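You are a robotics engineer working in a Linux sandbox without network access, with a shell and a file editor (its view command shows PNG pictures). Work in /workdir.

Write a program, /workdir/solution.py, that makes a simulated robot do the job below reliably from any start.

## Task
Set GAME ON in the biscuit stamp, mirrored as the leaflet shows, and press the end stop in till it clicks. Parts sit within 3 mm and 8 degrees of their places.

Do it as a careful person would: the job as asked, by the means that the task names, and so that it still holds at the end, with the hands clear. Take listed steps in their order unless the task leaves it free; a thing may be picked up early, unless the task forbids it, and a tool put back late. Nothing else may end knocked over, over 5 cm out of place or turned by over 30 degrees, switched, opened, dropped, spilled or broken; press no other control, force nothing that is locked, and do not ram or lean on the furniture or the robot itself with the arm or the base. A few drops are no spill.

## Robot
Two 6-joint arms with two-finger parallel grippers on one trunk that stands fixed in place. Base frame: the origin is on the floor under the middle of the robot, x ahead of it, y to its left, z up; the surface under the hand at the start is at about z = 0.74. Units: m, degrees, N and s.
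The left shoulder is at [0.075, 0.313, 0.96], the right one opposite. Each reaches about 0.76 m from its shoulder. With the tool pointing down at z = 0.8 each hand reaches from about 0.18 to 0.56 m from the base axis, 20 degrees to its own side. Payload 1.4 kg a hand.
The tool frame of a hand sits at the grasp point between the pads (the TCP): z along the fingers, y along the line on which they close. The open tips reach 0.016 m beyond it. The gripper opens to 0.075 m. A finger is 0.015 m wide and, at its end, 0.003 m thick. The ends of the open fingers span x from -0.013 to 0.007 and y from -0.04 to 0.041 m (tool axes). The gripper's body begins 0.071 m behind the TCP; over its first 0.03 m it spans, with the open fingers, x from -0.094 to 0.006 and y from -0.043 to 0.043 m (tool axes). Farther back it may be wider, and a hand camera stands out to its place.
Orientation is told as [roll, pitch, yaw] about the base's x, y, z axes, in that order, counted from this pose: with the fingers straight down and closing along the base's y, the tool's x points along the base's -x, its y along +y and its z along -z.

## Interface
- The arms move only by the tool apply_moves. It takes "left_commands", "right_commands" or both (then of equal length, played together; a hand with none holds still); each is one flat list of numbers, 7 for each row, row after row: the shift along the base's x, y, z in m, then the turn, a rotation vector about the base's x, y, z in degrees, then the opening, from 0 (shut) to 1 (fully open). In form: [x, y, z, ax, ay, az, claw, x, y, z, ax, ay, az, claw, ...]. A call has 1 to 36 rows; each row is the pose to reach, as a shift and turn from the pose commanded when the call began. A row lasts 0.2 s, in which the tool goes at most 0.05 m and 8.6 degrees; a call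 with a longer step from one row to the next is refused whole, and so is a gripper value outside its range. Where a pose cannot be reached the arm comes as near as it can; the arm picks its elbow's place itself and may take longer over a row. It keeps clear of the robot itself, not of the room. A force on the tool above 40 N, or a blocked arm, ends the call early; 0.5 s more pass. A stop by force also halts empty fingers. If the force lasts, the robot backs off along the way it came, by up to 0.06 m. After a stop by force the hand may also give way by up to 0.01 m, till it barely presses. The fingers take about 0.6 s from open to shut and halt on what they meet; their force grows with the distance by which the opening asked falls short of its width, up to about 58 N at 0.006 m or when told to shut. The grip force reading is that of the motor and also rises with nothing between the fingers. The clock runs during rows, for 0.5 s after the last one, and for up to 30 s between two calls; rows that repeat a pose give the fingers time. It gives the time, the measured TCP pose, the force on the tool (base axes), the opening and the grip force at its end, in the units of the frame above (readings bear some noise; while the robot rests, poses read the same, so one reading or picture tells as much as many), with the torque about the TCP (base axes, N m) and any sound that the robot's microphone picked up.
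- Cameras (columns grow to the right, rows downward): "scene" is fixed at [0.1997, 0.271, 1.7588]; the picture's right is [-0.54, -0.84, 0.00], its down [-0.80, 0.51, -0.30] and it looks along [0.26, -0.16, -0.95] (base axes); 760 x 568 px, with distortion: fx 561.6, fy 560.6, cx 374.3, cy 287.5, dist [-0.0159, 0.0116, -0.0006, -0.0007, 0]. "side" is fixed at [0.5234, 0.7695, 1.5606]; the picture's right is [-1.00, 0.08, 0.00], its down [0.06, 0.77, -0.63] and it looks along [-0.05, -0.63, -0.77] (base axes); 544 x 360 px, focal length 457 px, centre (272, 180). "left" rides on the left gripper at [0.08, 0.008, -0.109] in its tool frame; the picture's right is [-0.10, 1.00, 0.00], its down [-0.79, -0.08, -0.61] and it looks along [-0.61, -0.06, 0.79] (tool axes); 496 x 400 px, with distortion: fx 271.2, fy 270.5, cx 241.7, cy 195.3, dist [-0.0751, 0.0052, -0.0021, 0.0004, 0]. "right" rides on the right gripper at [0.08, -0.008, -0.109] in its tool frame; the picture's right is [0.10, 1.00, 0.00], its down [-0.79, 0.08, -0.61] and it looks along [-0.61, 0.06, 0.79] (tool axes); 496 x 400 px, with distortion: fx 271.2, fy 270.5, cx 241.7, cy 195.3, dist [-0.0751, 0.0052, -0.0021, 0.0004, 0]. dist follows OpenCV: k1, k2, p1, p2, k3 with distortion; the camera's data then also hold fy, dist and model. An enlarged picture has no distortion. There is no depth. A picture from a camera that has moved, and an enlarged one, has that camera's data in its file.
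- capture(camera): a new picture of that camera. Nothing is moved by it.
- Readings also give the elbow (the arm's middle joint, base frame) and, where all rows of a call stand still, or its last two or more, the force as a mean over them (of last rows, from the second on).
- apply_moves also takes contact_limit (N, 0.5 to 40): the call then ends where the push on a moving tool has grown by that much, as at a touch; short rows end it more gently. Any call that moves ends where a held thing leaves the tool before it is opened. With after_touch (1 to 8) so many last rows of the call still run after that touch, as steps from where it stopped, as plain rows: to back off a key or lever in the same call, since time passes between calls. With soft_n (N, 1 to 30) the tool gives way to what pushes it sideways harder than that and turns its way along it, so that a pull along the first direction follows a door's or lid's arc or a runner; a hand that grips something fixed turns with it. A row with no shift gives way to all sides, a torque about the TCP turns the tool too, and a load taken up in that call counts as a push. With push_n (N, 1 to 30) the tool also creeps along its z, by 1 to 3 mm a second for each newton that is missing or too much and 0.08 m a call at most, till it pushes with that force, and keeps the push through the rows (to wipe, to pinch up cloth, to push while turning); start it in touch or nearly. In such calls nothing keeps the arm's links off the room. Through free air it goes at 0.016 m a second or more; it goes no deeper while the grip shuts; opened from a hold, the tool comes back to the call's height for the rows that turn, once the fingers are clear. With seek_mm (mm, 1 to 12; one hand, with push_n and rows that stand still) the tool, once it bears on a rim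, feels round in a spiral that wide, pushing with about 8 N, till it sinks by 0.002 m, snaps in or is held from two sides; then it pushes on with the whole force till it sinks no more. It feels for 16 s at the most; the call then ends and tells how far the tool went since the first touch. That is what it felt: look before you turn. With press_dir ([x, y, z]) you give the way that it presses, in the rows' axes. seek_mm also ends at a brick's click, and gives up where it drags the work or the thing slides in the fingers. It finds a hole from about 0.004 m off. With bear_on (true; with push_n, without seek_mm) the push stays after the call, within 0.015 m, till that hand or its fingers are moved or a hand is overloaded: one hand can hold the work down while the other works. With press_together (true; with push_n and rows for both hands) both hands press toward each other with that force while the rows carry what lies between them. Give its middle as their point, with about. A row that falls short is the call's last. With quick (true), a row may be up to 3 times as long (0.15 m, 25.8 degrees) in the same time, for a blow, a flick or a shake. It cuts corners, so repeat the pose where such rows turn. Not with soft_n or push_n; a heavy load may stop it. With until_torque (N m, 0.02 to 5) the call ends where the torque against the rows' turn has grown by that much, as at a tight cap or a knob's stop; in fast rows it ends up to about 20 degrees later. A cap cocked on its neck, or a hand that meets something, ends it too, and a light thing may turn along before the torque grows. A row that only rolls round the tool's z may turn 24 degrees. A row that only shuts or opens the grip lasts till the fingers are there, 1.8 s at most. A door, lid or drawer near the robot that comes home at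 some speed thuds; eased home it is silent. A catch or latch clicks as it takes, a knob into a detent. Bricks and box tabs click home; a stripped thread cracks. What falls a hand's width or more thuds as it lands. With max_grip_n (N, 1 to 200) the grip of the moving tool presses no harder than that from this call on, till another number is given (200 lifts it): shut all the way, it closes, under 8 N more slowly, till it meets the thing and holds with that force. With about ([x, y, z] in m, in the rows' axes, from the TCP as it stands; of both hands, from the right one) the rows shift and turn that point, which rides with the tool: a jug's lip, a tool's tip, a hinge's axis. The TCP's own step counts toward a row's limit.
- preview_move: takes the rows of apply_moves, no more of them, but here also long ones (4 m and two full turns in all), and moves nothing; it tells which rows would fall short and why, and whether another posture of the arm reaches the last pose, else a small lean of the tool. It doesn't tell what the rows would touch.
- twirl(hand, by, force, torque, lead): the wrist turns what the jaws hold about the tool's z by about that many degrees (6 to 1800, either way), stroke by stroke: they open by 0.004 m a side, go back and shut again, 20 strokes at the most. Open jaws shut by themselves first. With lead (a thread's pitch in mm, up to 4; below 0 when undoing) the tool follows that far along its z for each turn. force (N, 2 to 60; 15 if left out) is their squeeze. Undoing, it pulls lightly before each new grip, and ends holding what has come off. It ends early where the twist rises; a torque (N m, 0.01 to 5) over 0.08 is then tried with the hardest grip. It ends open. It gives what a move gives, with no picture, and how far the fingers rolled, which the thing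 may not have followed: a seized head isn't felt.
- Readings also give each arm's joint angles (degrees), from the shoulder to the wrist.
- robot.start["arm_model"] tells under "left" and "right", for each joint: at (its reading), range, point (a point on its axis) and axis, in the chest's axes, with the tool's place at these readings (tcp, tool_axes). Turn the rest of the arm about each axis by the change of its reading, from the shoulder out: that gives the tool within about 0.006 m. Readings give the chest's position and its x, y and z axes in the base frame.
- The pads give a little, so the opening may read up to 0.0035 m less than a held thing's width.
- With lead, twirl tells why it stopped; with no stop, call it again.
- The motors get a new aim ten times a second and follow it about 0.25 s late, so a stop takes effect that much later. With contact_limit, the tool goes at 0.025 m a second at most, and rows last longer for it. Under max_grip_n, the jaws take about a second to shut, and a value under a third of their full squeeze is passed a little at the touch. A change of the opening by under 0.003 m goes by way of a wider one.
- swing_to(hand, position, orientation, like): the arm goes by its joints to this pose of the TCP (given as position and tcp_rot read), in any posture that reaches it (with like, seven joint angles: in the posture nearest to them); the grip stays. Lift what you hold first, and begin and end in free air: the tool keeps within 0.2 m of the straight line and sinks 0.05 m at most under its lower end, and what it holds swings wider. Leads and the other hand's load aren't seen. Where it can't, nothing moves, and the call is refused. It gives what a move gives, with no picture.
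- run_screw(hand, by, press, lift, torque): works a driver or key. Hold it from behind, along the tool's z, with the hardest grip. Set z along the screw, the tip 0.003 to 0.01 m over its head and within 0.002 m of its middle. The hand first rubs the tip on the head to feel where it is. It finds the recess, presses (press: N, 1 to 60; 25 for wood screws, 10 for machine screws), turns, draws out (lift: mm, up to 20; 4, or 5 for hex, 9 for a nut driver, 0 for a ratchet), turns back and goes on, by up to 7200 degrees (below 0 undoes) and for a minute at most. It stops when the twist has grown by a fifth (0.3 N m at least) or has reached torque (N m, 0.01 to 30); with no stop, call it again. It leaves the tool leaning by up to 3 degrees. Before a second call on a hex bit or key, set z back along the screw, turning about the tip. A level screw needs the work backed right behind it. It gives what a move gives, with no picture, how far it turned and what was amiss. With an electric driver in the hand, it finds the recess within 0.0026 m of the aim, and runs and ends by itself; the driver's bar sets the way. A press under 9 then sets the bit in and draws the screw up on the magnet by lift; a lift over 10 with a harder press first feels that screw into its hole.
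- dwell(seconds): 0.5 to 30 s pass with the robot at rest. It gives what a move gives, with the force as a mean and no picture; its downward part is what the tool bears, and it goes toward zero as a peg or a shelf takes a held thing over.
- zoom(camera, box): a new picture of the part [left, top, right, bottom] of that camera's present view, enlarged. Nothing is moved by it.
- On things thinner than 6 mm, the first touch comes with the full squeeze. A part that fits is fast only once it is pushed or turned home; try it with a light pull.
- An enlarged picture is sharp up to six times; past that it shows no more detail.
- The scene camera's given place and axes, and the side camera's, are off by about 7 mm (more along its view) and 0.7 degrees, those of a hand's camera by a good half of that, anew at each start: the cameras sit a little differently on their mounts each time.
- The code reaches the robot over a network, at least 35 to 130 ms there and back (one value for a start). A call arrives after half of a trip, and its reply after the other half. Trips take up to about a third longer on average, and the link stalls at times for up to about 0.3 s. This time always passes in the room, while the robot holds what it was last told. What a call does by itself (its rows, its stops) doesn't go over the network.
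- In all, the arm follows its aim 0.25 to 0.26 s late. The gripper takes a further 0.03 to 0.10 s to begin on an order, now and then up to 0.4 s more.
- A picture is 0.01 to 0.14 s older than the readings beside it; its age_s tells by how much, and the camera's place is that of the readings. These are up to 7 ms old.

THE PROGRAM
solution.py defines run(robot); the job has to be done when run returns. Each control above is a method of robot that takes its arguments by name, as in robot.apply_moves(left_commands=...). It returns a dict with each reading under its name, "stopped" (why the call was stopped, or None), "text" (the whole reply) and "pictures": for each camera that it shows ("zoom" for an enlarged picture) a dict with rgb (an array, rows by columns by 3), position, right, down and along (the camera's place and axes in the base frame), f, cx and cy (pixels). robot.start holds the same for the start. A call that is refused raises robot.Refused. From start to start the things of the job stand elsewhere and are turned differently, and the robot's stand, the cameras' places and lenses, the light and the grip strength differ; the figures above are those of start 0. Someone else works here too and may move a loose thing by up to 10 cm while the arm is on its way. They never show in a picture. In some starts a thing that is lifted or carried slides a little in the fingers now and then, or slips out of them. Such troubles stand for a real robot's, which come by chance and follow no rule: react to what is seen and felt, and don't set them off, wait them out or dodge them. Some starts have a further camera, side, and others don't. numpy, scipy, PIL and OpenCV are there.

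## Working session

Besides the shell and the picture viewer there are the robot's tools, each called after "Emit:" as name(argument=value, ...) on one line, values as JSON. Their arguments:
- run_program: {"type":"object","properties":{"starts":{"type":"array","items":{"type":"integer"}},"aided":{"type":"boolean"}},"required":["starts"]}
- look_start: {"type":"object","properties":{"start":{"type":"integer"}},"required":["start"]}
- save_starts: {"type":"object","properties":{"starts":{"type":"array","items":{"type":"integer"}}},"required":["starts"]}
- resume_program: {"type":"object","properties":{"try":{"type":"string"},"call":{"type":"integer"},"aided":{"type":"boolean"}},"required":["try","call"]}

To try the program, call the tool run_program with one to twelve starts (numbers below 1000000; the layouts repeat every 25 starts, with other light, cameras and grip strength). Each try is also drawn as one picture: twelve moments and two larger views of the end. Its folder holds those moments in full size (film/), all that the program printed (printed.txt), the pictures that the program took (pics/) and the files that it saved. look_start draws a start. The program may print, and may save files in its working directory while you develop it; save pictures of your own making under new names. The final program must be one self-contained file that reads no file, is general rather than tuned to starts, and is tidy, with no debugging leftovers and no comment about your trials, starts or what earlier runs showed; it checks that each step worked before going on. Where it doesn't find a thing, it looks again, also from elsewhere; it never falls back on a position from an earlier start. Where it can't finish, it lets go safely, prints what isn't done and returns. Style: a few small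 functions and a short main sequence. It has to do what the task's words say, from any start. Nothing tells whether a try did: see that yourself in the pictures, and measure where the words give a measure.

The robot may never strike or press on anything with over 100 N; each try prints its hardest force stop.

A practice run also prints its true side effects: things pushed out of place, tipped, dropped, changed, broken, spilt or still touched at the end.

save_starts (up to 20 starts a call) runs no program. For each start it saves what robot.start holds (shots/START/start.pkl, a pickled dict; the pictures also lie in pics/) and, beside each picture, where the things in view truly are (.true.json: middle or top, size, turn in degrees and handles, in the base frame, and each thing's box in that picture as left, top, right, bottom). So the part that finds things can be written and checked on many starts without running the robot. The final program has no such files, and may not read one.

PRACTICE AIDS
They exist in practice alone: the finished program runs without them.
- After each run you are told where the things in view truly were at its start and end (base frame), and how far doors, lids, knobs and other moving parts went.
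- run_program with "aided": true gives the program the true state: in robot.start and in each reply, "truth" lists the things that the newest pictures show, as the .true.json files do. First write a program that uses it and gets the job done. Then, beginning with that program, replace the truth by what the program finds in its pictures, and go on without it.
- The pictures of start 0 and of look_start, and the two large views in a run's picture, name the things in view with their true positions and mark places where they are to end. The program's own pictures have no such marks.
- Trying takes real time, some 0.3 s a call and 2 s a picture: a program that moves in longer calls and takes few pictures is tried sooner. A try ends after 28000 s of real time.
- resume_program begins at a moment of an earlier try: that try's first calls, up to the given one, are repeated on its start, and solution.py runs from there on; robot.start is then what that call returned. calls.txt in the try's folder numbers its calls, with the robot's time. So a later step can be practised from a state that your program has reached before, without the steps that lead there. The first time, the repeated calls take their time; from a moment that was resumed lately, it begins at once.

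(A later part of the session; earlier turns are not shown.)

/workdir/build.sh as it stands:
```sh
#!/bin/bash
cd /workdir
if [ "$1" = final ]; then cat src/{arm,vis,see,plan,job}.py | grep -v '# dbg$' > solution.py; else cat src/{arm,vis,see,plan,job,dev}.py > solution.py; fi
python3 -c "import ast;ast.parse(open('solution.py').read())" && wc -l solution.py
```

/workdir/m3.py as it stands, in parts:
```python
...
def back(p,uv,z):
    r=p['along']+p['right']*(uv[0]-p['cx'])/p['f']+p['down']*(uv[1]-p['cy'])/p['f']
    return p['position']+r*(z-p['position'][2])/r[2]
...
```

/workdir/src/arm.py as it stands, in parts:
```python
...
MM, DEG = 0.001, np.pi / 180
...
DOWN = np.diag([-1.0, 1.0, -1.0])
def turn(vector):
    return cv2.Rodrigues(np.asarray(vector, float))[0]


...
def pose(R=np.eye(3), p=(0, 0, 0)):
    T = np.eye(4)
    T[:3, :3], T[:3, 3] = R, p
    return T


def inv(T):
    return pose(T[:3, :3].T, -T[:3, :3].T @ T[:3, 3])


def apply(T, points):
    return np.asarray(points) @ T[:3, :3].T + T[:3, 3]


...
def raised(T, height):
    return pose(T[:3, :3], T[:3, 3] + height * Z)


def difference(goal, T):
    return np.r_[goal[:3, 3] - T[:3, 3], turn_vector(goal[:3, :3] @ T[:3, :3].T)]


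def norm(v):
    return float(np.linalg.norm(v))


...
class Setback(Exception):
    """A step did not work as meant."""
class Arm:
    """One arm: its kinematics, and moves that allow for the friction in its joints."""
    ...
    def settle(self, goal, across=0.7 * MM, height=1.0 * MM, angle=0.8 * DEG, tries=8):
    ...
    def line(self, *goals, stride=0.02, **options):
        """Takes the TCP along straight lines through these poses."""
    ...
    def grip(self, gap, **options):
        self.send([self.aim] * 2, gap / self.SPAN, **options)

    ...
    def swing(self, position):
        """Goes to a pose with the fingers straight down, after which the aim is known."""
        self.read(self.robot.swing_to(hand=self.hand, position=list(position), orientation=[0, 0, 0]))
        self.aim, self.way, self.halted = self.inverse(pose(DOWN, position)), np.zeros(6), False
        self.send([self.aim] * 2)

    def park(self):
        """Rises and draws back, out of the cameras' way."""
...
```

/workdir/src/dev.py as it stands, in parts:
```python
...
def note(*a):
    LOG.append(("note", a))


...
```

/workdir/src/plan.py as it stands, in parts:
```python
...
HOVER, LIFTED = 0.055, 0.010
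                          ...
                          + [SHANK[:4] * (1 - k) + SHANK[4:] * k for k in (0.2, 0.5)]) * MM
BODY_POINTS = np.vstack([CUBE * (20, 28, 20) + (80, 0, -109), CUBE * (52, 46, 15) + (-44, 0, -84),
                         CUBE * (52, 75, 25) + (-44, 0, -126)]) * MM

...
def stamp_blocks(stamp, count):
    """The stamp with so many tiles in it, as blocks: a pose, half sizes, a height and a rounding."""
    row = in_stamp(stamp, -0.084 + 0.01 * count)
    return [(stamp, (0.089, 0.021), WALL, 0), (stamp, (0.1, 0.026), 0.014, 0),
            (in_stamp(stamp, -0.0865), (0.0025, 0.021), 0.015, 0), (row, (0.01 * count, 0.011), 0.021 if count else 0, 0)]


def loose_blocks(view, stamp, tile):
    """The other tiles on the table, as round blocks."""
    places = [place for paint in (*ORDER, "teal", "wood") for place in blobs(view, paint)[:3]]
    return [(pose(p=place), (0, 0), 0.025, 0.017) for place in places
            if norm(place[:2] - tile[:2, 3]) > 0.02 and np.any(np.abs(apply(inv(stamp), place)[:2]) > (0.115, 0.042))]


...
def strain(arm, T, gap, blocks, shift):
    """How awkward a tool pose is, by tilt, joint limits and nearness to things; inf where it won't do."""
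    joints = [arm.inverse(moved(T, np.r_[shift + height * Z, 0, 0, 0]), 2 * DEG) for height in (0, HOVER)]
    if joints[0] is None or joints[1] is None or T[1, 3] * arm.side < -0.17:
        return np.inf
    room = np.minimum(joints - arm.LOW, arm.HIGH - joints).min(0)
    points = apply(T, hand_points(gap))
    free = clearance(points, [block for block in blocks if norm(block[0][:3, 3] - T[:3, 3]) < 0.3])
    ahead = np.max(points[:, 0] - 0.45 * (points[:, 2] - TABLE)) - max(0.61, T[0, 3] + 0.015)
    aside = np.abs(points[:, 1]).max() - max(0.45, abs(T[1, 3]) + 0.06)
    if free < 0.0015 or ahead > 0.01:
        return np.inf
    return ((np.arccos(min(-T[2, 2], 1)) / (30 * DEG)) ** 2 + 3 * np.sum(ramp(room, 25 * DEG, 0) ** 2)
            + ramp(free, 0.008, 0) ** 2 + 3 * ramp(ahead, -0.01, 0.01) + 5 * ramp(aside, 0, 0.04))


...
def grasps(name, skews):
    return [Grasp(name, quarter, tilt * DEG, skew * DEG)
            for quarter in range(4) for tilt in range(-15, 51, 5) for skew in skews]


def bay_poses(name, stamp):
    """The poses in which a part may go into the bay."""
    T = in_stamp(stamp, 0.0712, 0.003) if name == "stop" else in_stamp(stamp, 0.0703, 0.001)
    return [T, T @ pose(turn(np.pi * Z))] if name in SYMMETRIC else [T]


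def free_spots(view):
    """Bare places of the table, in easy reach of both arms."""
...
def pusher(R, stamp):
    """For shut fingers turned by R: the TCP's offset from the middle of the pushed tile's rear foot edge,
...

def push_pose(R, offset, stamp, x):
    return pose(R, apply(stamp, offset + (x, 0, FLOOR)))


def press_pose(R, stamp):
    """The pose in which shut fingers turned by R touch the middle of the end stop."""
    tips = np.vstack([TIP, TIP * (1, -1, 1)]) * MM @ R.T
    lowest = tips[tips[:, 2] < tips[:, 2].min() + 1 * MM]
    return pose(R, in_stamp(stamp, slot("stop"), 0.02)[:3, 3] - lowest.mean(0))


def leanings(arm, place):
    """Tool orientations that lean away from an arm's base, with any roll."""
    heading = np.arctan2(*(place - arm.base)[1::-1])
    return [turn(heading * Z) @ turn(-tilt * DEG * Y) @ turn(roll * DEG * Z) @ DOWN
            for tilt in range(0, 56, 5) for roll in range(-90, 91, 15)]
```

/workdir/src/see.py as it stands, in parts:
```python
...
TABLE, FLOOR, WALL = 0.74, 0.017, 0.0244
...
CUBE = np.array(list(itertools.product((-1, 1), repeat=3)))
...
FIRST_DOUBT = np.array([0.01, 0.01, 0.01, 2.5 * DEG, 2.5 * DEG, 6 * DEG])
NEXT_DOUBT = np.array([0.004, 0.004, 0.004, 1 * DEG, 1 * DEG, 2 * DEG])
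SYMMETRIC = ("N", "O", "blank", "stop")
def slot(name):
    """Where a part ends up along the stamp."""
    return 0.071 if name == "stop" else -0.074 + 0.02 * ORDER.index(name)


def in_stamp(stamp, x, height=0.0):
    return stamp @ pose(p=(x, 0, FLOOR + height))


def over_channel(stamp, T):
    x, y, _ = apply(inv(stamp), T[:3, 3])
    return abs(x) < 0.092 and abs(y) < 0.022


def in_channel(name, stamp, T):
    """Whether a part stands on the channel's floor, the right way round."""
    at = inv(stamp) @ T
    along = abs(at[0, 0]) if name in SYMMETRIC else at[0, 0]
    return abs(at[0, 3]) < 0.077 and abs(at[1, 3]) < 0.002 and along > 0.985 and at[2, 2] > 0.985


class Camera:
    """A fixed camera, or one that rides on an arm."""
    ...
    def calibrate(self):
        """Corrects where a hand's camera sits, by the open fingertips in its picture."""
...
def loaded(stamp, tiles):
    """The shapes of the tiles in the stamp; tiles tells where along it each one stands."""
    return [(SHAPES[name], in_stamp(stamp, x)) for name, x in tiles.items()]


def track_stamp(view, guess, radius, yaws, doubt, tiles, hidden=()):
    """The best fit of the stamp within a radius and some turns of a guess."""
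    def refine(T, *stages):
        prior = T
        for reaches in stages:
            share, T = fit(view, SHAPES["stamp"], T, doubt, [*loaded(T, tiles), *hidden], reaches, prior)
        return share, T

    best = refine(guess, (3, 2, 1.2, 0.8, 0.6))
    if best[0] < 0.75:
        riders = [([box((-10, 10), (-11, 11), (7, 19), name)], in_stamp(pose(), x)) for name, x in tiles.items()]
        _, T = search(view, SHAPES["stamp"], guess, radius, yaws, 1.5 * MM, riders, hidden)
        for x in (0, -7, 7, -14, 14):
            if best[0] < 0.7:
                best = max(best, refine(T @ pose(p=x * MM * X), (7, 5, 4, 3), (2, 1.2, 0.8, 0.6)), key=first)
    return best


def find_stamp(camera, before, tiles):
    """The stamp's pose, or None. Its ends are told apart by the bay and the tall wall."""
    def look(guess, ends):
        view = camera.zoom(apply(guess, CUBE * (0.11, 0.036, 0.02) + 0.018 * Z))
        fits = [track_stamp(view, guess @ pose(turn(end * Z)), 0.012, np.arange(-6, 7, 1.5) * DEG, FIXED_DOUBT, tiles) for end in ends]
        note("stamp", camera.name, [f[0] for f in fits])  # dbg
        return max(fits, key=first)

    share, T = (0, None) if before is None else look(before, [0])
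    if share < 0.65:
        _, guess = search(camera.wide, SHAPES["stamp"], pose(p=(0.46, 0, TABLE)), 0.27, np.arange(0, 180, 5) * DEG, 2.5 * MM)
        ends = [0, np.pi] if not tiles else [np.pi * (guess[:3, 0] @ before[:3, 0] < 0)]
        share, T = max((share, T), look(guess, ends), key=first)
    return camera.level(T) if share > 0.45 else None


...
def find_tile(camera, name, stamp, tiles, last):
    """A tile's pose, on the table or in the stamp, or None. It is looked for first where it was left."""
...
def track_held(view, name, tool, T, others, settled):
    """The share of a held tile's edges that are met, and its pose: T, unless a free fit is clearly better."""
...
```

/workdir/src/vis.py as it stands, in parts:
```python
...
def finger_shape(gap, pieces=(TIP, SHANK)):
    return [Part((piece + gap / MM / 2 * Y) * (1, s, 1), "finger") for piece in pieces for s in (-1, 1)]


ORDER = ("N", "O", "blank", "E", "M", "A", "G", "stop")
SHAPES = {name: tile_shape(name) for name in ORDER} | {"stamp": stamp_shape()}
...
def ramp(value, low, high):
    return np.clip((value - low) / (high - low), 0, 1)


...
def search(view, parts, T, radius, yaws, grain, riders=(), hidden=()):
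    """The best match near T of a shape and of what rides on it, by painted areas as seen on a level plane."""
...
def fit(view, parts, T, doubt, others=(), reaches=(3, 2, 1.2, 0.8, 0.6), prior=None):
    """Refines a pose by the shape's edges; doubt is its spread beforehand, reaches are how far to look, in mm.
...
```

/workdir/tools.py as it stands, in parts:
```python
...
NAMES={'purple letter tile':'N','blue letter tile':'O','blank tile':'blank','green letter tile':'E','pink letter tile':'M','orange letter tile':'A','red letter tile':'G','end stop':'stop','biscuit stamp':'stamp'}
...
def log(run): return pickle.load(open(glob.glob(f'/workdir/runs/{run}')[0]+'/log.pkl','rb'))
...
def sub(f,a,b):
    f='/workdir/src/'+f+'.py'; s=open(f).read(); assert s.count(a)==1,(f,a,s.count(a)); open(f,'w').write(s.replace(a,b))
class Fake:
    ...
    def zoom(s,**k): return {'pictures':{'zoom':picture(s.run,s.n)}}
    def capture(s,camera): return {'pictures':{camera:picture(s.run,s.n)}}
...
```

```bash
cd /workdir && python3 - <<'EOF'
from tools import *
sub('see','''            share, T = fit(view, SHAPES["stamp"], T, doubt, [*loaded(T, tiles), *hidden], reaches, prior)
        return share, T
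''','''            share, T = fit(view, SHAPES["stamp"], T, doubt, [*loaded(T, tiles), *hidden], reaches, prior)
        return share - min(0.02 * (difference(T, guess)[2] / doubt[2]) ** 2, 0.2), T
''')
sub('see','if best[0] < 0.75:','if best[0] < 0.8:')
sub('see','if best[0] < 0.7:','if best[0] < 0.77:')
sub('see','NEXT_DOUBT = np.array([0.004, 0.004, 0.004, 1 * DEG, 1 * DEG, 2 * DEG])','NEXT_DOUBT = np.array([0.004, 0.004, 0.0025, 0.8 * DEG, 0.8 * DEG, 2 * DEG])')
sub('see','if share < 0.65:','if share < 0.7:')
sub('see','share > 0.45 else None','share > 0.5 else None')
sub('plan','''BODY_POINTS = np.vstack([CUBE * (20, 28, 20) + (80, 0, -109), CUBE * (52, 46, 15) + (-44, 0, -84),
                         CUBE * (52, 75, 25) + (-44, 0, -126)]) * MM''','''LATTICE = np.array(list(itertools.product((-1, 0, 1), repeat=3)))
BODY_POINTS = np.vstack([LATTICE * (22, 28, 22) + (80, 0, -109), LATTICE * (52, 46, 15) + (-44, 0, -84),
                         LATTICE * (52, 75, 25) + (-44, 0, -126)]) * MM''')
sub('plan','''    return ((np.arccos(min(-T[2, 2], 1)) / (30 * DEG)) ** 2 + 3 * np.sum''','''    tilt = np.arccos(min(-T[2, 2], 1))
    return ((tilt / (30 * DEG)) ** 2 + 5 * ramp(tilt, 33 * DEG, 50 * DEG) + 3 * np.sum''')
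sub('plan','''def press_pose(R, stamp):
    """The pose in which shut fingers turned by R touch the middle of the end stop."""''','''def press_pose(R, stamp, x):
    """The pose in which shut fingers turned by R touch the top of a part at x in the channel."""''')
sub('plan','in_stamp(stamp, slot("stop"), 0.02)','in_stamp(stamp, x, 0.021)')
EOF
cat > src/job.py <<'EOF'


# ---------------------------------------------------------------- the job

class Job:
    def __init__(self, robot):
        self.robot, self.arms = robot, [Arm(robot, hand) for hand in ("left", "right")]
        self.eyes = {arm: Camera(robot, arm.hand, arm) for arm in self.arms}
        self.fixed = [Camera(robot, name) for name in ("scene", "side") if name in robot.start["pictures"]]
        self.stamp = self.tile = self.view = self.holder = self.grasp = None
        self.done, self.tiles, self.blocks, self.shifts, self.jams = [], {}, [], [], 0

    def prepare(self):
        """Calibrates both hand cameras, with the fingertips in front of the table."""
        for arm in self.arms:
            for x, y in ((0.32, 0.2), (0.36, 0.26), (0.34, 0.12), (0.3, 0.3), (0.4, 0.2), (0.28, 0.15)):
                arm.swing((x, y * arm.side, 0.87))
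                if self.eyes[arm].calibrate():
                    break
            else:
                raise Setback(f"the {arm.hand} fingertips were not seen")
            arm.park()

    # ------------------------------------------------------------ the table as a whole

    def shift(self, arm, T):
        """How far an arm's own measure of a place lies from the fixed camera's."""
        known = [(round(norm(place - T[:3, 3]), 2) + (who is not arm), shift)
                 for who, place, shift, sure in reversed(self.shifts) if sure or norm(place - T[:3, 3]) < 0.004]
        return min(known, key=first, default=(0, np.zeros(3)))[1]

    def expected(self, arm, T):
        return pose(T[:3, :3], T[:3, 3] + self.shift(arm, T))

    def confirm(self, arm, T, seen):
        """Compares what a hand's camera sees with what the fixed camera showed."""
        shift = seen[:3, 3] - T[:3, 3]
        sure = norm(shift - self.shift(arm, T)) < 0.025
        self.shifts.append((arm, T[:3, 3], shift, sure))
        if not sure:
            raise Setback("something may have been moved")

    def lookouts(self):
        """The fixed cameras, then the hands' cameras from several places over the table."""
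        yield from self.fixed
        for arm in self.arms:
            for x, y in ((0.36, 0.33), (0.36, 0.1), (0.46, 0.15), (0.46, 0.33)):
                arm.line(pose(turn(-10 * DEG * Y) @ DOWN, (x, y * arm.side, 0.88)), stride=0.03)
                yield self.eyes[arm]
            arm.park()

    def survey(self, name):
        """Finds the stamp, the part in work and what lies around, with the arms drawn back."""
        for arm in self.arms:
            arm.park()
        stamp = None
        for camera in self.lookouts():
            camera.capture()
            seen = find_stamp(camera, self.stamp, self.tiles) if stamp is None or not camera.arm else None
            stamp = stamp if seen is None else seen
            if stamp is not None:
                last = in_stamp(stamp, self.tiles[name]) if name in self.tiles else self.tile
                tile = pose() if self.holder else find_tile(camera, name, stamp, self.tiles, last)
                if tile is not None:
                    break
        else:
            raise Setback("it or the stamp was not found")
        for arm in self.arms:
            arm.park()
        self.stamp, self.tile, self.view = stamp, tile, self.fixed[0].wide
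        self.tiles.pop(name, None)
        if in_channel(name, stamp, tile):
            self.tiles[name] = apply(inv(stamp), tile[:3, 3])[0]
        self.blocks = stamp_blocks(stamp, len(self.done)) + loose_blocks(self.view, stamp, tile)
        note("survey", name, stamp, tile, self.blocks)  # dbg

    def strain(self, arm, T, gap):
        return strain(arm, T, gap, self.blocks, self.shift(arm, T))

    def best_bay(self, arm, name, grasp):
        if grasp.skew or grasp.misses > 1 or grasp.endwise and name == "stop":
            return np.inf, None
        return min(((self.strain(arm, T @ grasp.T, grasp.width + 0.008) + 0.3 * grasp.endwise, T)
                    for T in bay_poses(name, self.stamp)), key=first)

    def plan(self, name):
        """The arm, the grasp and where to take the part: to the bay, or to a spot where it is gripped anew."""
        def ranked(cost, skews=(0,)):
            options = [(cost(arm, grasp), arm, grasp) for arm in self.arms for grasp in grasps(name, skews)]
            return sorted((option for option in options if option[0] < np.inf), key=first)

        def holding(arm, grasp, T):
            return self.strain(arm, T @ grasp.T, grasp.opening) + abs(grasp.skew) / (10 * DEG)

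        starts = [(0, self.holder, self.grasp)] if self.holder else ranked(lambda *way: holding(*way, self.tile))
        if not starts or starts[0][0] > 9:
            starts = ranked(lambda *way: holding(*way, self.tile), (-45, -30, -15, 0, 15, 30))
        ends = ranked(lambda arm, grasp: self.best_bay(arm, name, grasp)[0])
        best = (np.inf,)
        for cost, arm, grasp in starts:
            more, T = self.best_bay(arm, name, grasp)
            best = min(best, (cost + more, arm, grasp, T), key=first)
        if starts and ends and best[0] > starts[0][0] + ends[0][0] + 2:
            for spot, yaw in itertools.product(free_spots(self.view), np.arange(0, 360, 20) * DEG):
                T = pose(turn(yaw * Z), spot)
                onward = 2 + min(cost + holding(arm, grasp, T) for cost, arm, grasp in ends[:8])
                for cost, arm, grasp in starts[:8] if onward + starts[0][0] < best[0] else ():
                    setting = min(holding(arm, grasp, T), 9) if holding(arm, grasp, T) < np.inf else np.inf
                    best = min(best, (cost + onward + 0.3 * setting, arm, grasp, T), key=first)
        if best[0] == np.inf:
            raise Setback("no way was found to take it to the bay")
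        note("plan", name, best[0], best[1].hand, best[2].T, best[2].skew, best[3], over_channel(self.stamp, best[3]))  # dbg
        return best[1:]

    # ------------------------------------------------------------ looking from a hand

    def held(self, arm):
        return arm.T @ inv(self.grasp.T)

    def in_the_way(self, arm, name=None):
        """What hides things from a hand's camera."""
        return [(finger_shape(arm.gap), arm.T)] + ([(SHAPES[name], self.held(arm))] if name else [])

    def see_tile(self, arm, name, T, radius):
        view = self.eyes[arm].zoom(apply(T, CUBE * (radius + 0.02, radius + 0.02, 0.014) + 0.01 * Z))
        fingers, wide = self.in_the_way(arm), radius > 0.02
        _, found = search(view, SHAPES[name], T, radius, np.arange(-12, 13, 4) * DEG * wide, 0.7 * MM, hidden=fingers)
        share, T = max((fit(view, SHAPES[name], start, FIRST_DOUBT if wide else NEXT_DOUBT, fingers, (5, 3, 2, 1.2, 0.8, 0.6))
                        for start in (found, T)), key=first)
        note("see_tile", name, share, T, inv(arm.T) @ T)  # dbg
        if share < 0.4:
            raise Setback("it is not where it was seen")
        return T

    def see_stamp(self, arm, name, stamp, x, radius=0.0):
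        """The stamp's pose and the view of it around x. A first look searches within radius."""
        around = CUBE * (0.05 + radius, 0.03 + radius, 0.012) + (min(x, 0.055), 0, 0.025)
        view = self.eyes[arm].zoom(np.vstack([apply(stamp, around), apply(arm.T, CUBE * 0.018 + 0.025 * Z)]))
        yaws, doubt = (np.arange(-8, 9, 2), FIRST_DOUBT) if radius else (np.arange(-2, 3, 2), NEXT_DOUBT)
        hidden = self.in_the_way(arm, name if self.holder else None)
        share, stamp = track_stamp(view, stamp, radius or 0.014, yaws * DEG, doubt, self.tiles, hidden)
        note("see_stamp", share, stamp)  # dbg
        if share < (0.62 if radius else 0.5):
            raise Setback("the stamp is not where it was seen")
        return stamp, view

    def see_held(self, arm, name, view, behind=()):
        """Checks how the part sits in the fingers."""
        if arm.gap < self.grasp.width - 0.005:
            raise Setback("it has slipped out of the fingers")
        share, T = track_held(view, name, arm.T, self.held(arm), [*self.in_the_way(arm), *behind], bool(behind))
        note("see_held", name, share, inv(arm.T) @ T, difference(inv(arm.T) @ T, inv(self.grasp.T)) / ([MM] * 3 + [DEG] * 3))  # dbg
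        self.grasp.T = inv(T) @ arm.T
        if share < 0.22:
            self.grasp.misses += 1
            raise Setback("it has moved in the fingers")

    # ------------------------------------------------------------ the steps

    def pick(self, arm, name, grasp):
        T = self.expected(arm, self.tile)
        arm.line(raised(T @ grasp.T, HOVER), stride=0.03, opening=grasp.opening / arm.SPAN)
        T = self.see_tile(arm, name, T, 0.04)
        self.confirm(arm, self.tile, T)
        arm.line(raised(T @ grasp.T, 0.02))
        for _ in range(3):
            T = self.see_tile(arm, name, T, 0.01)
            miss = difference(T @ grasp.T, arm.T)
            if norm(miss[:2]) < 0.003 and norm(miss[3:]) < 3 * DEG:
                break
            arm.settle(raised(T @ grasp.T, 0.017), 1.5 * MM, 3 * MM, 1.5 * DEG, tries=3)
        arm.settle(raised(T @ grasp.T, 0.008), 2 * MM, 2 * MM, 2 * DEG, tries=2)
        arm.settle(T @ grasp.T, 2 * MM, 1.2 * MM, 2 * DEG, tries=5)
        at = inv(T) @ arm.T
        note("closing", inv(at), inv(grasp.T))  # dbg
        arm.grip(0, max_grip_n=15)
        note("gap", arm.gap / MM, grasp.width / MM)  # dbg
        if not -0.002 < arm.gap - grasp.width < (0.013 if grasp.skew else 0.0006):
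            raise Setback("it was not gripped squarely")
        across = grasp.T[:3, 1]
        grasp.T[:3, 3] = at[:3, 3] - across * (across @ at[:3, 3])
        self.holder, self.grasp = arm, grasp
        self.tiles.pop(name, None)
        arm.line(raised(arm.T, HOVER), stride=0.015)
        if not grasp.skew:
            self.see_held(arm, name, self.eyes[arm].zoom(apply(self.held(arm), CUBE * 0.025 + 0.01 * Z)))

    def let_go(self, arm):
        arm.grip(arm.gap + 0.013)
        self.holder = None
        arm.line(raised(arm.T, HOVER), stride=0.015)

    def set_down(self, arm, spot):
        T = self.expected(arm, spot) @ self.grasp.T
        arm.line(raised(T, HOVER))
        arm.line(raised(T, 0.012))
        arm.line(raised(T, -0.001), stride=0.003)
        self.tile = spot
        self.let_go(arm)

    def insert(self, arm, name, target):
        """Lowers the held part into the bay, steering it by the hand's camera. Once between the walls it is not lifted."""
        bay, stamp = inv(self.stamp) @ target, self.expected(arm, target) @ inv(target) @ self.stamp
        goal = lambda height: stamp @ pose(bay[:3, :3], (*bay[:2, 3], FLOOR + height)) @ self.grasp.T
        arm.line(goal(0.05))
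        stamp, _ = self.see_stamp(arm, name, stamp, 0.07, 0.035)
        self.confirm(arm, target, stamp @ bay)
        self.grasp.misses += 1
        arm.line(goal(0.021))
        height = 0.021
        for _ in range(14):
            stamp, view = self.see_stamp(arm, name, stamp, 0.07)
            if height > 0.009:
                self.see_held(arm, name, view, [(SHAPES["stamp"], stamp)])
            miss = difference(inv(stamp) @ self.held(arm), bay)
            height = miss[2] + bay[2, 3] - FLOOR
            note("miss", miss / ([MM] * 3 + [DEG] * 3), height / MM)  # dbg
            if height < 0.0042 or height > 0.007 and self.strain(arm, target @ self.grasp.T, arm.gap + 0.008) == np.inf:
                break
            if height > 0.014:
                arm.settle(goal(0.0115), 0.9 * MM, 1.5 * MM, 1.5 * DEG, tries=4)
            elif abs(miss[0]) < 0.0018 and abs(miss[1]) < 0.0011 and norm(miss[3:]) < 3 * DEG:
                for lower in (0.007,) if height > 0.0095 else (0.004, 0.0015):
                    arm.settle(goal(lower), 1 * MM, 1.2 * MM, 2 * DEG, tries=2)
            else:
                arm.settle(goal(0.011 if height > 0.007 else height), 0.7 * MM, 1.5 * MM, 1.5 * DEG, tries=3)
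        if height > 0.007:
            raise Setback("it did not go into the bay")
        self.tiles[name] = bay[0, 3]
        self.let_go(arm)

    def come_over(self, arm, name, T):
        """Brings the shut fingers high over a pose at the stamp, and gives the stamp as seen from there."""
        x = self.tiles[name]
        place = in_stamp(self.stamp, x)
        shift = pose(p=self.shift(arm, place))
        arm.line(raised(shift @ T, 0.045), stride=0.03, opening=0)
        stamp, _ = self.see_stamp(arm, name, shift @ self.stamp, x, 0.035)
        self.confirm(arm, place, in_stamp(stamp, x))
        return stamp

    def slider(self, begin, end):
        """The arm and the tool's orientation for a push along the channel."""
        options = []
        for arm in self.arms:
            for R in leanings(arm, in_stamp(self.stamp, (begin + end) / 2)[:3, 3]):
                slope = pusher(R, self.stamp)[1]
                cost = sum(self.strain(arm, push_pose(R, self.stamp, x), 0) for x in (begin + 0.006, end - 0.002))
                options.append((cost + 2 * (slope / (25 * DEG)) ** 2, arm, R))
        cost, arm, R = min(options, key=first)
        note("slide", cost, arm.hand, R, begin, pusher(R, self.stamp)[1] / DEG)  # dbg
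        if cost == np.inf:
            raise Setback("no way was found to slide it")
        return arm, R

    def slide(self, name):
        """Pushes a tile along the channel to its place with the shut fingertips, and stops if the stamp goes along."""
        begin, end = self.tiles[name], slot(name)
        arm, R = self.slider(begin, end)
        goal = lambda x, height=0.0: raised(push_pose(R, stamp, x), height)
        stamp = self.come_over(arm, name, push_pose(R, self.stamp, begin + 0.006))
        arm.line(goal(begin + 0.006, 0.018))
        stamp = before = self.see_stamp(arm, name, stamp, begin)[0]
        arm.settle(goal(begin + 0.006, 0.014), 1.5 * MM, 3 * MM, 2 * DEG, tries=3)
        arm.settle(goal(begin + 0.006, 0.007), 2 * MM, 2 * MM, 2 * DEG, tries=2)
        arm.settle(goal(begin + 0.006), 2 * MM, 1.2 * MM, 2 * DEG, tries=4)
        entry = max(begin - 0.015, end + 0.006)
        for x in np.linspace(entry, end + 0.006, int(np.ceil((entry - end - 0.006) / 0.04)) + 1):
            arm.line(goal(x), stride=0.005)
            self.tiles[name] = min(x, begin)
            stamp = self.see_stamp(arm, name, stamp, x)[0]
            note("pushed", difference(arm.T, goal(x)) / ([MM] * 3 + [DEG] * 3), arm.force, apply(inv(before), stamp[:3, 3]) / MM)  # dbg
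            if apply(inv(before), stamp[:3, 3])[0] < -0.009:
                self.jams += 1
                arm.line(goal(x + 0.006), goal(x + 0.006, HOVER), stride=0.01)
                raise Setback("it jams in the channel")
        arm.line(goal(end - 0.001), stride=0.004)
        for _ in range(3):
            if difference(goal(end), arm.T)[:3] @ stamp[:3, 0] > -0.3 * MM:
                break
            arm.settle(goal(end - 0.001), 0.6 * MM, 2 * MM, 3 * DEG, tries=1)
        note("pushed home", difference(arm.T, goal(end))[:3] @ stamp[:3, :3] / MM, arm.force)  # dbg
        self.tiles[name] = end
        arm.line(goal(end + 0.005), goal(end + 0.005, HOVER), stride=0.01)

    def press(self, name, forces):
        """Presses a part down with the shut fingertips, harder each time, till a click is heard."""
        x = self.tiles[name]
        cost, arm, R = min(((self.strain(arm, press_pose(R, self.stamp, x), 0) + abs(R[2, 1]), arm, R)
                            for arm in self.arms for R in leanings(arm, self.tile[:3, 3])), key=first)
        note("press", cost, arm.hand, R)  # dbg
        if cost == np.inf:
            raise Setback("no way was found to press it")
        stamp = self.come_over(arm, name, press_pose(R, self.stamp, x))
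        arm.line(raised(press_pose(R, stamp, x), 0.015))
        for height in (0.007, 0.004):
            stamp, _ = self.see_stamp(arm, name, stamp, x)
            arm.settle(raised(press_pose(R, stamp, x), height), 1.5 * MM, 1.5 * MM, 2 * DEG, tries=3)
        for force in forces:
            if not self.clicked():
                arm.press(force)

    def clicked(self):
        return any(arm.heard & {"snap", "click"} for arm in self.arms)

    def advance(self, name):
        """Looks how a part stands and takes the next step with it. Tells whether it is home."""
        self.survey(name)
        note("off", name, difference(inv(self.stamp) @ self.tile, in_stamp(pose(), slot(name))) / ([MM] * 3 + [DEG] * 3))  # dbg
        if name not in self.tiles:
            arm, grasp, target = self.plan(name)
            if not self.holder:
                self.pick(arm, name, grasp)
            for each in self.arms:
                each.heard.clear()
            if over_channel(self.stamp, target):
                self.insert(arm, name, target)
            else:
                self.set_down(arm, target)
        elif name == "stop":
            if self.clicked():
                return True
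            self.press(name, (5, 10, 18, 28))
        elif self.tiles[name] < slot(name) + (0.0015 if name == "G" else 0.0025):
            return True
        elif self.jams:
            self.press(name, (4,))
            self.jams = 0
        else:
            self.slide(name)
        return False

    def recover(self):
        """After a setback, opens a hand that has lost or missed its part."""
        if self.holder and self.holder.gap < 0.012:
            self.holder = self.tile = None
        for arm in self.arms:
            if arm is not self.holder and arm.opening == 0 and arm.gap > 0.005:
                arm.grip(arm.gap + 0.01)

    def set_part(self, name):
        self.tile = None
        for _ in range(14):
            try:
                if self.advance(name):
                    self.tiles[name] = slot(name)
                    return self.done.append(name)
            except (Setback, self.robot.Refused) as setback:
                print(f"{name}: {setback}")
                note("SETBACK", name, str(setback))  # dbg
                self.recover()
        raise Setback(f"{name} could not be set")

    def finish(self):
        """Puts down what is still held and draws both hands back."""
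        if self.holder:
            arm, spots = self.holder, free_spots(self.view)
            ways = [pose(turn(yaw * DEG * Z), spot) for spot in spots for yaw in range(0, 360, 20)]
            self.set_down(arm, min(ways, key=lambda T: self.strain(arm, T @ self.grasp.T, self.grasp.opening)))
        for arm in self.arms:
            arm.park()


def run(robot):
    job = Job(robot)
    for steps in (lambda: [job.prepare()] + [job.set_part(name) for name in ORDER], job.finish):
        try:
            steps()
        except (Setback, robot.Refused) as setback:
            print(setback)
    missing = ORDER[len(job.done):]
    print("Not done: " + ", ".join(missing) if missing else "GAME ON is set and the end stop has clicked in.")
EOF
python3 - <<'EOF'
from tools import *
sub('plan','''def push_pose(R, offset, stamp, x):
    return pose(R, apply(stamp, offset + (x, 0, FLOOR)))''','''def push_pose(R, stamp, x):
    """The pose in which shut fingers turned by R touch the back of a tile at x in the channel."""
    return pose(R, apply(stamp, pusher(R, stamp)[0] + (x + 0.01, 0, FLOOR)))''')
EOF
cat t4.py; ./build.sh
```

```text
from tools import *
import time,json,glob,sys
g=lib('arm','vis','see','plan','job'); g['note']=lambda *a:None; globals().update(g)
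class R: pass
for s in range(12):
    r=R(); r.start=pickle.load(open(f'shots/{s}/start.pkl','rb')); job=Job(r)
    th={}
    for f in glob.glob(f'shots/{s}/pics/*.true.json'):
        for t in json.load(open(f))['things']: th[NAMES.get(t['name'],t['name'])]=pose(turn(t['yaw']*DEG*Z),[*t['centre'][:2],t['foot_top_z'][0]])
    job.stamp=th['stamp']; job.view=job.fixed[0].wide; out=[]; t0=time.time()
    for k,n in enumerate(ORDER):
        if n not in th: continue
        job.tile=th[n]; job.blocks=stamp_blocks(job.stamp,k)+[(T,(0,0),.025,.017) for m,T in th.items() if m in ORDER[k+1:] or 'letter' in m]
        rec=[]; g['note']=lambda *a:rec.append(a)
        try:
            arm,gr,T=job.plan(n); out.append(f"{n}:{arm.hand[0]}{'x' if gr.endwise else 'y'}{np.arccos(-gr.T[2,2])/DEG:.0f}{'' if over_channel(job.stamp,T) else '*'}({rec[-1][2]:.1f})")
        except Setback as e: out.append(n+':FAIL')
    print(s,' '.join(out),round(time.time()-t0))
1215 solution.py
```

```bash
cd /workdir && OMP_NUM_THREADS=1 python3 t4.py
```

```text
0 N:lx30(2.9) O:lx30(2.9) blank:ly35*(9.8) E:lx30(2.9) M:ly25*(5.9) A:lx30(2.9) G:lx10*(5.1) stop:ry35(5.8) 5
1 N:ry10(0.8) O:ly0(0.3) blank:lx30(4.3) E:ry25(2.3) M:ly0(0.3) A:ry10(0.7) G:ly10(0.5) stop:rx35*(6.5) 2
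2 N:lx20(1.8) O:lx30(3.4) blank:ly20(1.3) E:lx15*(3.2) M:ly30*(5.6) A:lx25(2.1) G:ly15(0.9) stop:ry0*(2.7) 4
3 N:rx35(7.6) O:lx0*(2.8) blank:ry25(2.0) E:ry30(3.1) M:rx15(1.1) A:ry0*(2.8) G:ly0*(2.8) stop:ry15(0.7) 4
4 N:rx15(1.4) O:ry0(0.4) blank:ly0*(2.4) E:rx30(3.1) M:lx0*(2.4) A:rx5(0.7) G:ly0*(2.4) stop:ry5(0.5) 4
5 N:ry25(2.1) O:ly15(0.9) blank:lx15(2.6) E:ly50*(18.1) M:ly35(5.4) A:rx10(0.8) G:ly15(0.9) stop:ry25(2.0) 3
6 N:ly30(3.9) O:ly20(1.2) blank:ly20(1.2) E:rx0*(2.4) M:ly15(1.2) A:ry30(2.3) G:ry25(1.7) stop:ry15(0.7) 2
7 N:ly25(1.9) O:ly25(1.9) blank:lx30(4.1) E:ry15*(3.7) M:ly5*(3.4) A:rx0*(3.2) G:ly25(1.9) stop:ry25(1.5) 3
8 N:ly10(0.5) O:ly20(4.1) blank:ly25(1.7) E:rx15(1.3) M:ly5(3.3) A:ry35(4.6) G:lx30(4.2) stop:ly15(0.8) 2
9 N:rx30(2.9) O:lx30(3.0) blank:ly30(2.6) E:lx30(3.0) M:lx30(3.6) A:ry30(4.3) G:lx20(1.5) stop:ly20(1.3) 1
10 N:ry0(0.3) O:ly30(2.5) blank:lx15(2.6) E:ry5(0.4) M:ly30(2.8) A:ry10(0.5) G:lx0(0.6) stop:ry0(0.5) 2
11 N:rx25(2.9) O:ly10(0.9) blank:ly10(0.5) E:ry0(0.3) M:ry0(0.3) A:rx35*(4.9) G:ly0*(2.3) stop:ry15(0.7) 3
```

Emit:
run_program(starts=[25,26,30,32], aided=true)

```text
start 25: the program ran to its end; ended at 1575 s after 765 calls; force stops 0; side effects: stamp stop is still touched; picture: runs/011_start25/film.png
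truly, at the start (base frame, m): biscuit stamp middle [0.551, 0.072, 0.756], turned -96.0 degrees; purple letter tile middle [0.36, 0.064, 0.75], turned -64.0 degrees; blue letter tile middle [0.377, 0.3, 0.75], turned -41.0 degrees; blank tile middle [0.618, 0.424, 0.749], turned 49.0 degrees; green letter tile middle [0.448, 0.109, 0.75], turned -111.0 degrees; pink letter tile middle [0.58, 0.226, 0.754], turned 119.0 degrees; orange letter tile middle [0.463, -0.028, 0.75], turned -179.0 degrees; red letter tile middle [0.369, 0.372, 0.75], turned -130.0 degrees; end stop middle [0.41, -0.108, 0.749], turned 172.0 degrees; brown letter tile middle [0.521, -0.23, 0.754], turned -96.0 degrees; cream tile tray middle [0.554, -0.178, 0.745], turned -88.0 degrees
truly, at the end (base frame, m): biscuit stamp middle [0.562, 0.147, 0.756], turned -93.0 degrees; purple letter tile middle [0.566, 0.221, 0.768], turned -93.0 degrees; blue letter tile middle [0.565, 0.201, 0.768], turned -93.0 degrees; blank tile middle [0.564, 0.181, 0.767], turned 87.0 degrees; green letter tile middle [0.563, 0.161, 0.768], turned -93.0 degrees; pink letter tile middle [0.561, 0.141, 0.768], turned -93.0 degrees; orange letter tile middle [0.56, 0.121, 0.768], turned -93.0 degrees; red letter tile middle [0.559, 0.101, 0.768], turned -93.0 degrees; end stop middle [0.212, -0.315, 0.911], turned 68.0 degrees; brown letter tile middle [0.521, -0.23, 0.754], turned -96.0 degrees; teal letter tile middle [0.572, 0.339, 0.754], turned -93.0 degrees; grey tile tray middle [0.572, 0.342, 0.745], turned -93.0 degrees; cream tile tray middle [0.554, -0.178, 0.745], turned -88.0 degrees
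N: it is not where it was seen
N: it jams in the channel
blank: it jams in the channel
blank: it jams in the channel
M: it jams in the channel
G: it jams in the channel
stop: it has moved in the fingers
stop: the stamp is not where it was seen
stop: no way was found to take it to the bay
stop: no way was found to take it to the bay
stop: no way was found to take it to the bay
stop: no way was found to take it to the bay
stop: no way was found to take it to the bay
stop: no way was found to take it to the bay
stop: no way was found to take it to the bay
stop: no way was found to take it to the bay
stop: no way was found to take it to the bay
stop: no way was found to take it to the bay
stop: no way was found to take it to the bay
stop could not be set
a pose is out of reach
Not done: stop

start 26: the program ran to its end; ended at 1062 s after 452 calls; force stops 0; side effects: none; picture: runs/011_start26/film.png
truly, at the start (base frame, m): biscuit stamp middle [0.408, 0.091, 0.756], turned -180.0 degrees; purple letter tile middle [0.547, -0.309, 0.75], turned 43.0 degrees; blue letter tile middle [0.451, 0.232, 0.75], turned 161.0 degrees; blank tile middle [0.617, 0.29, 0.753], turned 133.0 degrees; green letter tile middle [0.544, -0.056, 0.75], turned -107.0 degrees; pink letter tile middle [0.353, 0.157, 0.75], turned 152.0 degrees; orange letter tile middle [0.415, -0.181, 0.75], turned -68.0 degrees; red letter tile middle [0.528, 0.226, 0.754], turned 156.0 degrees; end stop middle [0.671, -0.304, 0.749], turned -84.0 degrees; brown letter tile middle [0.519, -0.22, 0.754], turned -98.0 degrees; cream tile tray middle [0.555, -0.17, 0.745], turned -90.0 degrees; teal letter tile middle [0.555, 0.3, 0.754], turned -90.0 degrees; grey tile tray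 middle [0.555, 0.3, 0.745], turned -90.0 degrees
truly, at the end (base frame, m): biscuit stamp middle [0.408, 0.091, 0.756], turned -180.0 degrees; purple letter tile middle [0.482, 0.092, 0.768], turned 0.0 degrees; blue letter tile middle [0.462, 0.091, 0.768], turned -180.0 degrees; blank tile middle [0.442, 0.092, 0.767], turned 0.0 degrees; green letter tile middle [0.422, 0.091, 0.768], turned -180.0 degrees; pink letter tile middle [0.402, 0.091, 0.768], turned -180.0 degrees; orange letter tile middle [0.415, -0.181, 0.75], turned -68.0 degrees; red letter tile middle [0.528, 0.226, 0.754], turned 156.0 degrees; end stop middle [0.671, -0.304, 0.749], turned -84.0 degrees; brown letter tile middle [0.519, -0.22, 0.754], turned -98.0 degrees; teal letter tile middle [0.555, 0.3, 0.754], turned -90.0 degrees; grey tile tray middle [0.555, 0.3, 0.745], turned -90.0 degrees; cream tile tray middle [0.555, -0.17, 0.745], turned -90.0 degrees
E: it did not go into the bay
A: it is not where it was seen
A: it is not where it was seen
A: it is not where it was seen
A: it is not where it was seen
A: it is not where it was seen
A: it is not where it was seen
A: it is not where it was seen
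A: it is not where it was seen
A: it is not where it was seen
A: it is not where it was seen
A: it is not where it was seen
A: it is not where it was seen
A: it is not where it was seen
A: it is not where it was seen
A could not be set
Not done: A, G, stop

start 30: the program ran to its end; ended at 492 s after 287 calls; force stops 0; side effects: none; picture: runs/011_start30/film.png
truly, at the start (base frame, m): biscuit stamp middle [0.48, -0.058, 0.756], turned 177.0 degrees; purple letter tile middle [0.592, -0.293, 0.754], turned 142.0 degrees; blue letter tile middle [0.334, 0.238, 0.75], turned -4.0 degrees; blank tile middle [0.574, 0.237, 0.753], turned -95.0 degrees; green letter tile middle [0.659, 0.012, 0.75], turned -155.0 degrees; pink letter tile middle [0.599, 0.04, 0.75], turned -176.0 degrees; orange letter tile middle [0.535, -0.265, 0.754], turned 51.0 degrees; red letter tile middle [0.452, 0.309, 0.75], turned 159.0 degrees; end stop middle [0.613, -0.242, 0.753], turned -166.0 degrees; brown letter tile middle [0.521, -0.329, 0.754], turned -90.0 degrees; cream tile tray middle [0.551, -0.275, 0.745], turned -82.0 degrees; teal letter tile middle [0.555, 0.2, 0.754], turned -90.0 degrees; grey tile tray middle [0.555, 0.2, 0.745], turned -90.0 degrees
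truly, at the end (base frame, m): biscuit stamp middle [0.48, -0.057, 0.756], turned 176.0 degrees; purple letter tile middle [0.554, -0.062, 0.768], turned 176.0 degrees; blue letter tile middle [0.534, -0.061, 0.768], turned -4.0 degrees; blank tile middle [0.514, -0.059, 0.767], turned 176.0 degrees; green letter tile middle [0.659, 0.012, 0.75], turned -155.0 degrees; pink letter tile middle [0.599, 0.04, 0.75], turned -176.0 degrees; orange letter tile middle [0.535, -0.265, 0.754], turned 51.0 degrees; red letter tile middle [0.452, 0.309, 0.75], turned 159.0 degrees; end stop middle [0.613, -0.242, 0.753], turned -166.0 degrees; brown letter tile middle [0.521, -0.329, 0.754], turned -90.0 degrees; cream tile tray middle [0.551, -0.275, 0.745], turned -82.0 degrees; teal letter tile middle [0.555, 0.2, 0.754], turned -90.0 degrees; grey tile tray middle [0.555, 0.2, 0.745], turned -90.0 degrees
N: it did not go into the bay
E: it is not where it was seen
E: no way was found to take it to the bay
E: no way was found to take it to the bay
E: no way was found to take it to the bay
E: no way was found to take it to the bay
E: no way was found to take it to the bay
E: no way was found to take it to the bay
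E: no way was found to take it to the bay
E: no way was found to take it to the bay
E: no way was found to take it to the bay
E: no way was found to take it to the bay
E: no way was found to take it to the bay
E: no way was found to take it to the bay
E: no way was found to take it to the bay
E could not be set
Not done: E, M, A, G, stop

start 32: the program ran to its end; ended at 1216 s after 560 calls; force stops 0; side effects: none; picture: runs/011_start32/film.png
truly, at the start (base frame, m): biscuit stamp middle [0.556, -0.006, 0.756], turned -172.0 degrees; purple letter tile middle [0.525, 0.178, 0.75], turned -22.0 degrees; blue letter tile middle [0.393, 0.246, 0.75], turned -158.0 degrees; blank tile middle [0.623, 0.152, 0.749], turned -114.0 degrees; green letter tile middle [0.564, -0.299, 0.75], turned -3.0 degrees; pink letter tile middle [0.416, 0.363, 0.75], turned 149.0 degrees; orange letter tile middle [0.422, -0.082, 0.75], turned -1.0 degrees; red letter tile middle [0.438, 0.287, 0.75], turned 169.0 degrees; end stop middle [0.564, -0.105, 0.753], turned -133.0 degrees; brown letter tile middle [0.519, -0.22, 0.754], turned -98.0 degrees; cream tile tray middle [0.555, -0.17, 0.745], turned -90.0 degrees
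truly, at the end (base frame, m): biscuit stamp middle [0.558, -0.007, 0.756], turned -172.0 degrees; purple letter tile middle [0.631, 0.004, 0.768], turned 8.0 degrees; blue letter tile middle [0.611, 0.001, 0.768], turned -172.0 degrees; blank tile middle [0.591, -0.002, 0.767], turned -172.0 degrees; green letter tile middle [0.571, -0.005, 0.768], turned -172.0 degrees; pink letter tile middle [0.55, -0.008, 0.768], turned -170.0 degrees; orange letter tile middle [0.333, 0.002, 0.75], turned -120.0 degrees; red letter tile middle [0.438, 0.287, 0.75], turned 169.0 degrees; end stop middle [0.564, -0.105, 0.753], turned -133.0 degrees; brown letter tile middle [0.519, -0.22, 0.754], turned -98.0 degrees; teal letter tile middle [0.557, 0.31, 0.754], turned -90.0 degrees; grey tile tray middle [0.557, 0.31, 0.745], turned -90.0 degrees; cream tile tray middle [0.555, -0.17, 0.745], turned -90.0 degrees
blank: it did not go into the bay
blank: the stamp is not where it was seen
M: the left arm stopped: stopped in row 5 (left hand): the held thing left the tool; the commanded pose is now the measured one
A: it is not where it was seen
A: it is not where it was seen
A: it is not where it was seen
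A: it is not where it was seen
A: it is not where it was seen
A: it is not where it was seen
A: it is not where it was seen
A: it is not where it was seen
A: it is not where it was seen
A: it is not where it was seen
A: it is not where it was seen
A: it is not where it was seen
A: it is not where it was seen
A could not be set
Not done: A, G, stop
```

```bash
cd /workdir && cat >> tools.py <<'EOF'
def truths(run,lo,hi,names):
    last=None
    for e in log(run):
        if e[0] in('zoom','capture') and lo<=e[1]<=hi:
            s=' '.join('%s %s %.0f/%.0f z0=%.0f'%(NAMES[t['name']],(np.array(t['centre'])*1000).round().astype(int),t['yaw'],t['tilt'],t['foot_top_z'][0]*1000) for t in e[3].get('truth',[]) if NAMES.get(t['name']) in names)
            if s and s!=last: print('  truth',e[1],s); last=s
EOF
python3 lg.py 011_start25 slide pushed "pushed home" SETBACK press | cut -c1-140 | head -60; python3 -c "
from tools import *
truths('011_start25',0,800,['stamp'])" | awk '{k=$4 $5 $7; if(k!=p)print; p=k}' | head -40
```

```text
14 SETBACK N it is not where it was seen
61 slide 2.79 left R(tilt 25) 0.07 11.24
72 pushed [-4.4 -22.0 -6.9 0.2 0.1 -0.2] [5.9 -5.3 -1.5] [-18.3 1.8 1.9]
73 SETBACK N it jams in the channel
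79 press 0.79 left R(tilt 20)
97 slide 2.57 left R(tilt 25) 0.07 10.79
107 pushed [-2.7 -10.3 -1.4 -0.4 -0.5 -0.4] [3.3 -4.7 -0.4] [-5.8 2.2 1.6]
109 pushed [-1.3 4.5 -7.7 0.5 0.6 0.1] [3.9 -2.7 -1.6] [-6.3 2.8 3.2]
111 pushed [-0.7 -0.0 -0.3 0.0 0.2 0.4] [4.9 -3.0 -0.8] [-6.4 3.2 4.2]
113 pushed [-0.5 -0.5 -1.9 0.2 0.2 -0.2] [4.8 -2.6 -1.4] [-6.7 3.6 5.3]
115 pushed [0.2 -1.0 0.7 -0.2 -0.5 -0.2] [5.0 -2.7 -1.8] [-7.0 4.1 6.0]
116 pushed home [0.1 0.8 0.0] [4.7 -2.7 -2.4]
156 slide 2.54 left R(tilt 25) 0.07 8.72
169 pushed [-2.9 -8.9 -2.0 -0.0 -0.1 -0.1] [4.3 -5.2 0.4] [-5.1 2.2 2.0]
171 pushed [2.1 1.6 -1.6 -0.1 -0.1 0.3] [4.6 -4.3 -2.3] [-5.2 2.8 3.6]
173 pushed [-0.2 -1.3 -0.8 -0.1 -0.0 0.1] [5.4 -3.5 -1.8] [-6.9 3.2 4.9]
175 pushed [-0.1 0.8 -0.5 -0.1 -0.3 -0.0] [5.8 -2.3 -2.0] [-5.9 3.9 5.8]
176 pushed home [0.3 0.6 1.1] [3.7 -2.6 -1.6]
249 slide 2.59 left R(tilt 25) 0.07 11.91
258 pushed [-5.4 -16.6 -4.4 -0.8 0.2 -0.7] [4.2 -5.1 -0.8] [-11.6 2.1 2.1]
259 SETBACK blank it jams in the channel
264 press 0.79 left R(tilt 20)
286 slide 2.53 left R(tilt 25) 0.07 9.47
295 pushed [-5.8 -18.5 -3.9 -0.6 -0.1 -0.5] [5.8 -5.5 -1.3] [-12.3 2.6 1.9]
296 SETBACK blank it jams in the channel
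301 press 0.79 left R(tilt 20)
320 slide 2.26 left R(tilt 20) 0.07 10.17
330 pushed [-1.5 -4.9 -4.0 0.0 -0.1 0.0] [5.9 -3.6 0.0] [-4.9 1.5 2.5]
332 pushed [-0.9 0.3 -2.6 0.1 0.1 0.1] [6.0 -4.3 -1.3] [-5.0 2.3 3.7]
334 pushed [-0.8 0.0 -0.6 -0.0 0.2 0.1] [5.3 -2.8 -1.1] [-5.8 2.8 5.1]
335 pushed home [0.1 0.1 -0.6] [4.9 -3.6 -2.7]
375 slide 2.33 left R(tilt 20) 0.07 10.77
386 pushed [-1.5 -9.2 -1.2 -0.3 -0.7 -0.3] [4.3 -4.0 -0.1] [-5.0 2.8 1.9]
388 pushed [-0.6 4.8 -6.4 0.3 0.5 0.4] [4.5 -3.1 -1.9] [-5.0 3.1 3.6]
390 pushed [-1.0 -1.0 -0.9 0.1 0.2 -0.2] [3.0 -1.6 -1.7] [-5.6 3.4 4.7]
391 pushed home [-0.0 1.2 1.1] [5.2 -2.7 -1.8]
461 slide 2.27 left R(tilt 20) 0.07 11.21
474 pushed [-2.7 -25.0 -6.2 -0.6 0.1 -0.9] [6.0 -5.3 -1.7] [-17.9 1.8 4.1]
475 SETBACK M it jams in the channel
480 press 0.57 left R(tilt 15)
497 slide 1.97 left R(tilt 20) 0.06 10.07
509 pushed [-2.1 -4.2 -4.6 0.3 -0.1 -0.1] [4.9 -3.3 -1.2] [-3.7 1.9 2.1]
511 pushed [-0.8 -0.4 -1.9 -0.2 0.5 -0.0] [4.4 -3.7 -1.2] [-4.1 2.6 3.2]
512 pushed home [-0.1 -0.4 0.0] [4.7 -3.6 -1.6]
579 slide 2.02 left R(tilt 20) 0.07 10.72
591 pushed [1.7 -14.0 -5.4 -0.5 -0.8 0.0] [4.7 -3.9 -1.1] [-7.7 1.6 5.4]
593 pushed [3.0 4.2 3.2 -0.4 -0.5 -0.1] [4.8 -2.7 -1.1] [-4.5 2.6 3.5]
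594 pushed home [-0.1 0.5 -1.0] [0.8 -1.1 2.2]
669 slide 2.05 left R(tilt 20) 0.07 11.26
682 pushed [1.6 -14.5 -5.0 -0.7 -0.9 -0.1] [5.4 -5.1 0.8] [-7.5 1.5 5.0]
684 pushed [-1.7 0.2 -7.4 0.3 0.4 -0.4] [5.3 -3.8 -1.8] [-9.2 1.3 6.2]
685 SETBACK G it jams in the channel
709 SETBACK stop it has moved in the fingers
741 SETBACK stop the stamp is not where it was seen
745 SETBACK stop no way was found to take it to the bay
747 SETBACK stop no way was found to take it to the bay
749 SETBACK stop no way was found to take it to the bay
751 SETBACK stop no way was found to take it to the bay
753 SETBACK stop no way was found to take it to the bay
755 SETBACK stop no way was found to take it to the bay
  truth 3 stamp [551  72 756] -96/0 z0=740
  truth 54 stamp [551  72 756] -97/0 z0=740
  truth 72 stamp [552  86 756] -97/0 z0=740
  truth 76 stamp [554  95 756] -96/0 z0=740
  truth 107 stamp [554  96 756] -96/0 z0=740
  truth 109 stamp [555  96 756] -96/0 z0=740
  truth 149 stamp [554  96 756] -96/0 z0=740
  truth 169 stamp [555  97 756] -96/0 z0=740
  truth 238 stamp [554  97 756] -96/0 z0=740
  truth 258 stamp [556 106 756] -96/0 z0=740
  truth 262 stamp [557 113 756] -94/0 z0=740
  truth 295 stamp [559 121 756] -93/0 z0=740
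  truth 299 stamp [560 128 756] -93/0 z0=740
  truth 318 stamp [561 128 756] -93/0 z0=740
  truth 330 stamp [561 129 756] -93/0 z0=740
  truth 388 stamp [561 130 756] -93/0 z0=740
  truth 474 stamp [561 141 756] -93/0 z0=740
  truth 478 stamp [561 145 756] -93/0 z0=740
  truth 495 stamp [562 145 756] -93/0 z0=740
  truth 572 stamp [561 145 756] -93/0 z0=740
  truth 591 stamp [561 146 756] -93/0 z0=740
  truth 682 stamp [562 147 756] -93/0 z0=740
```

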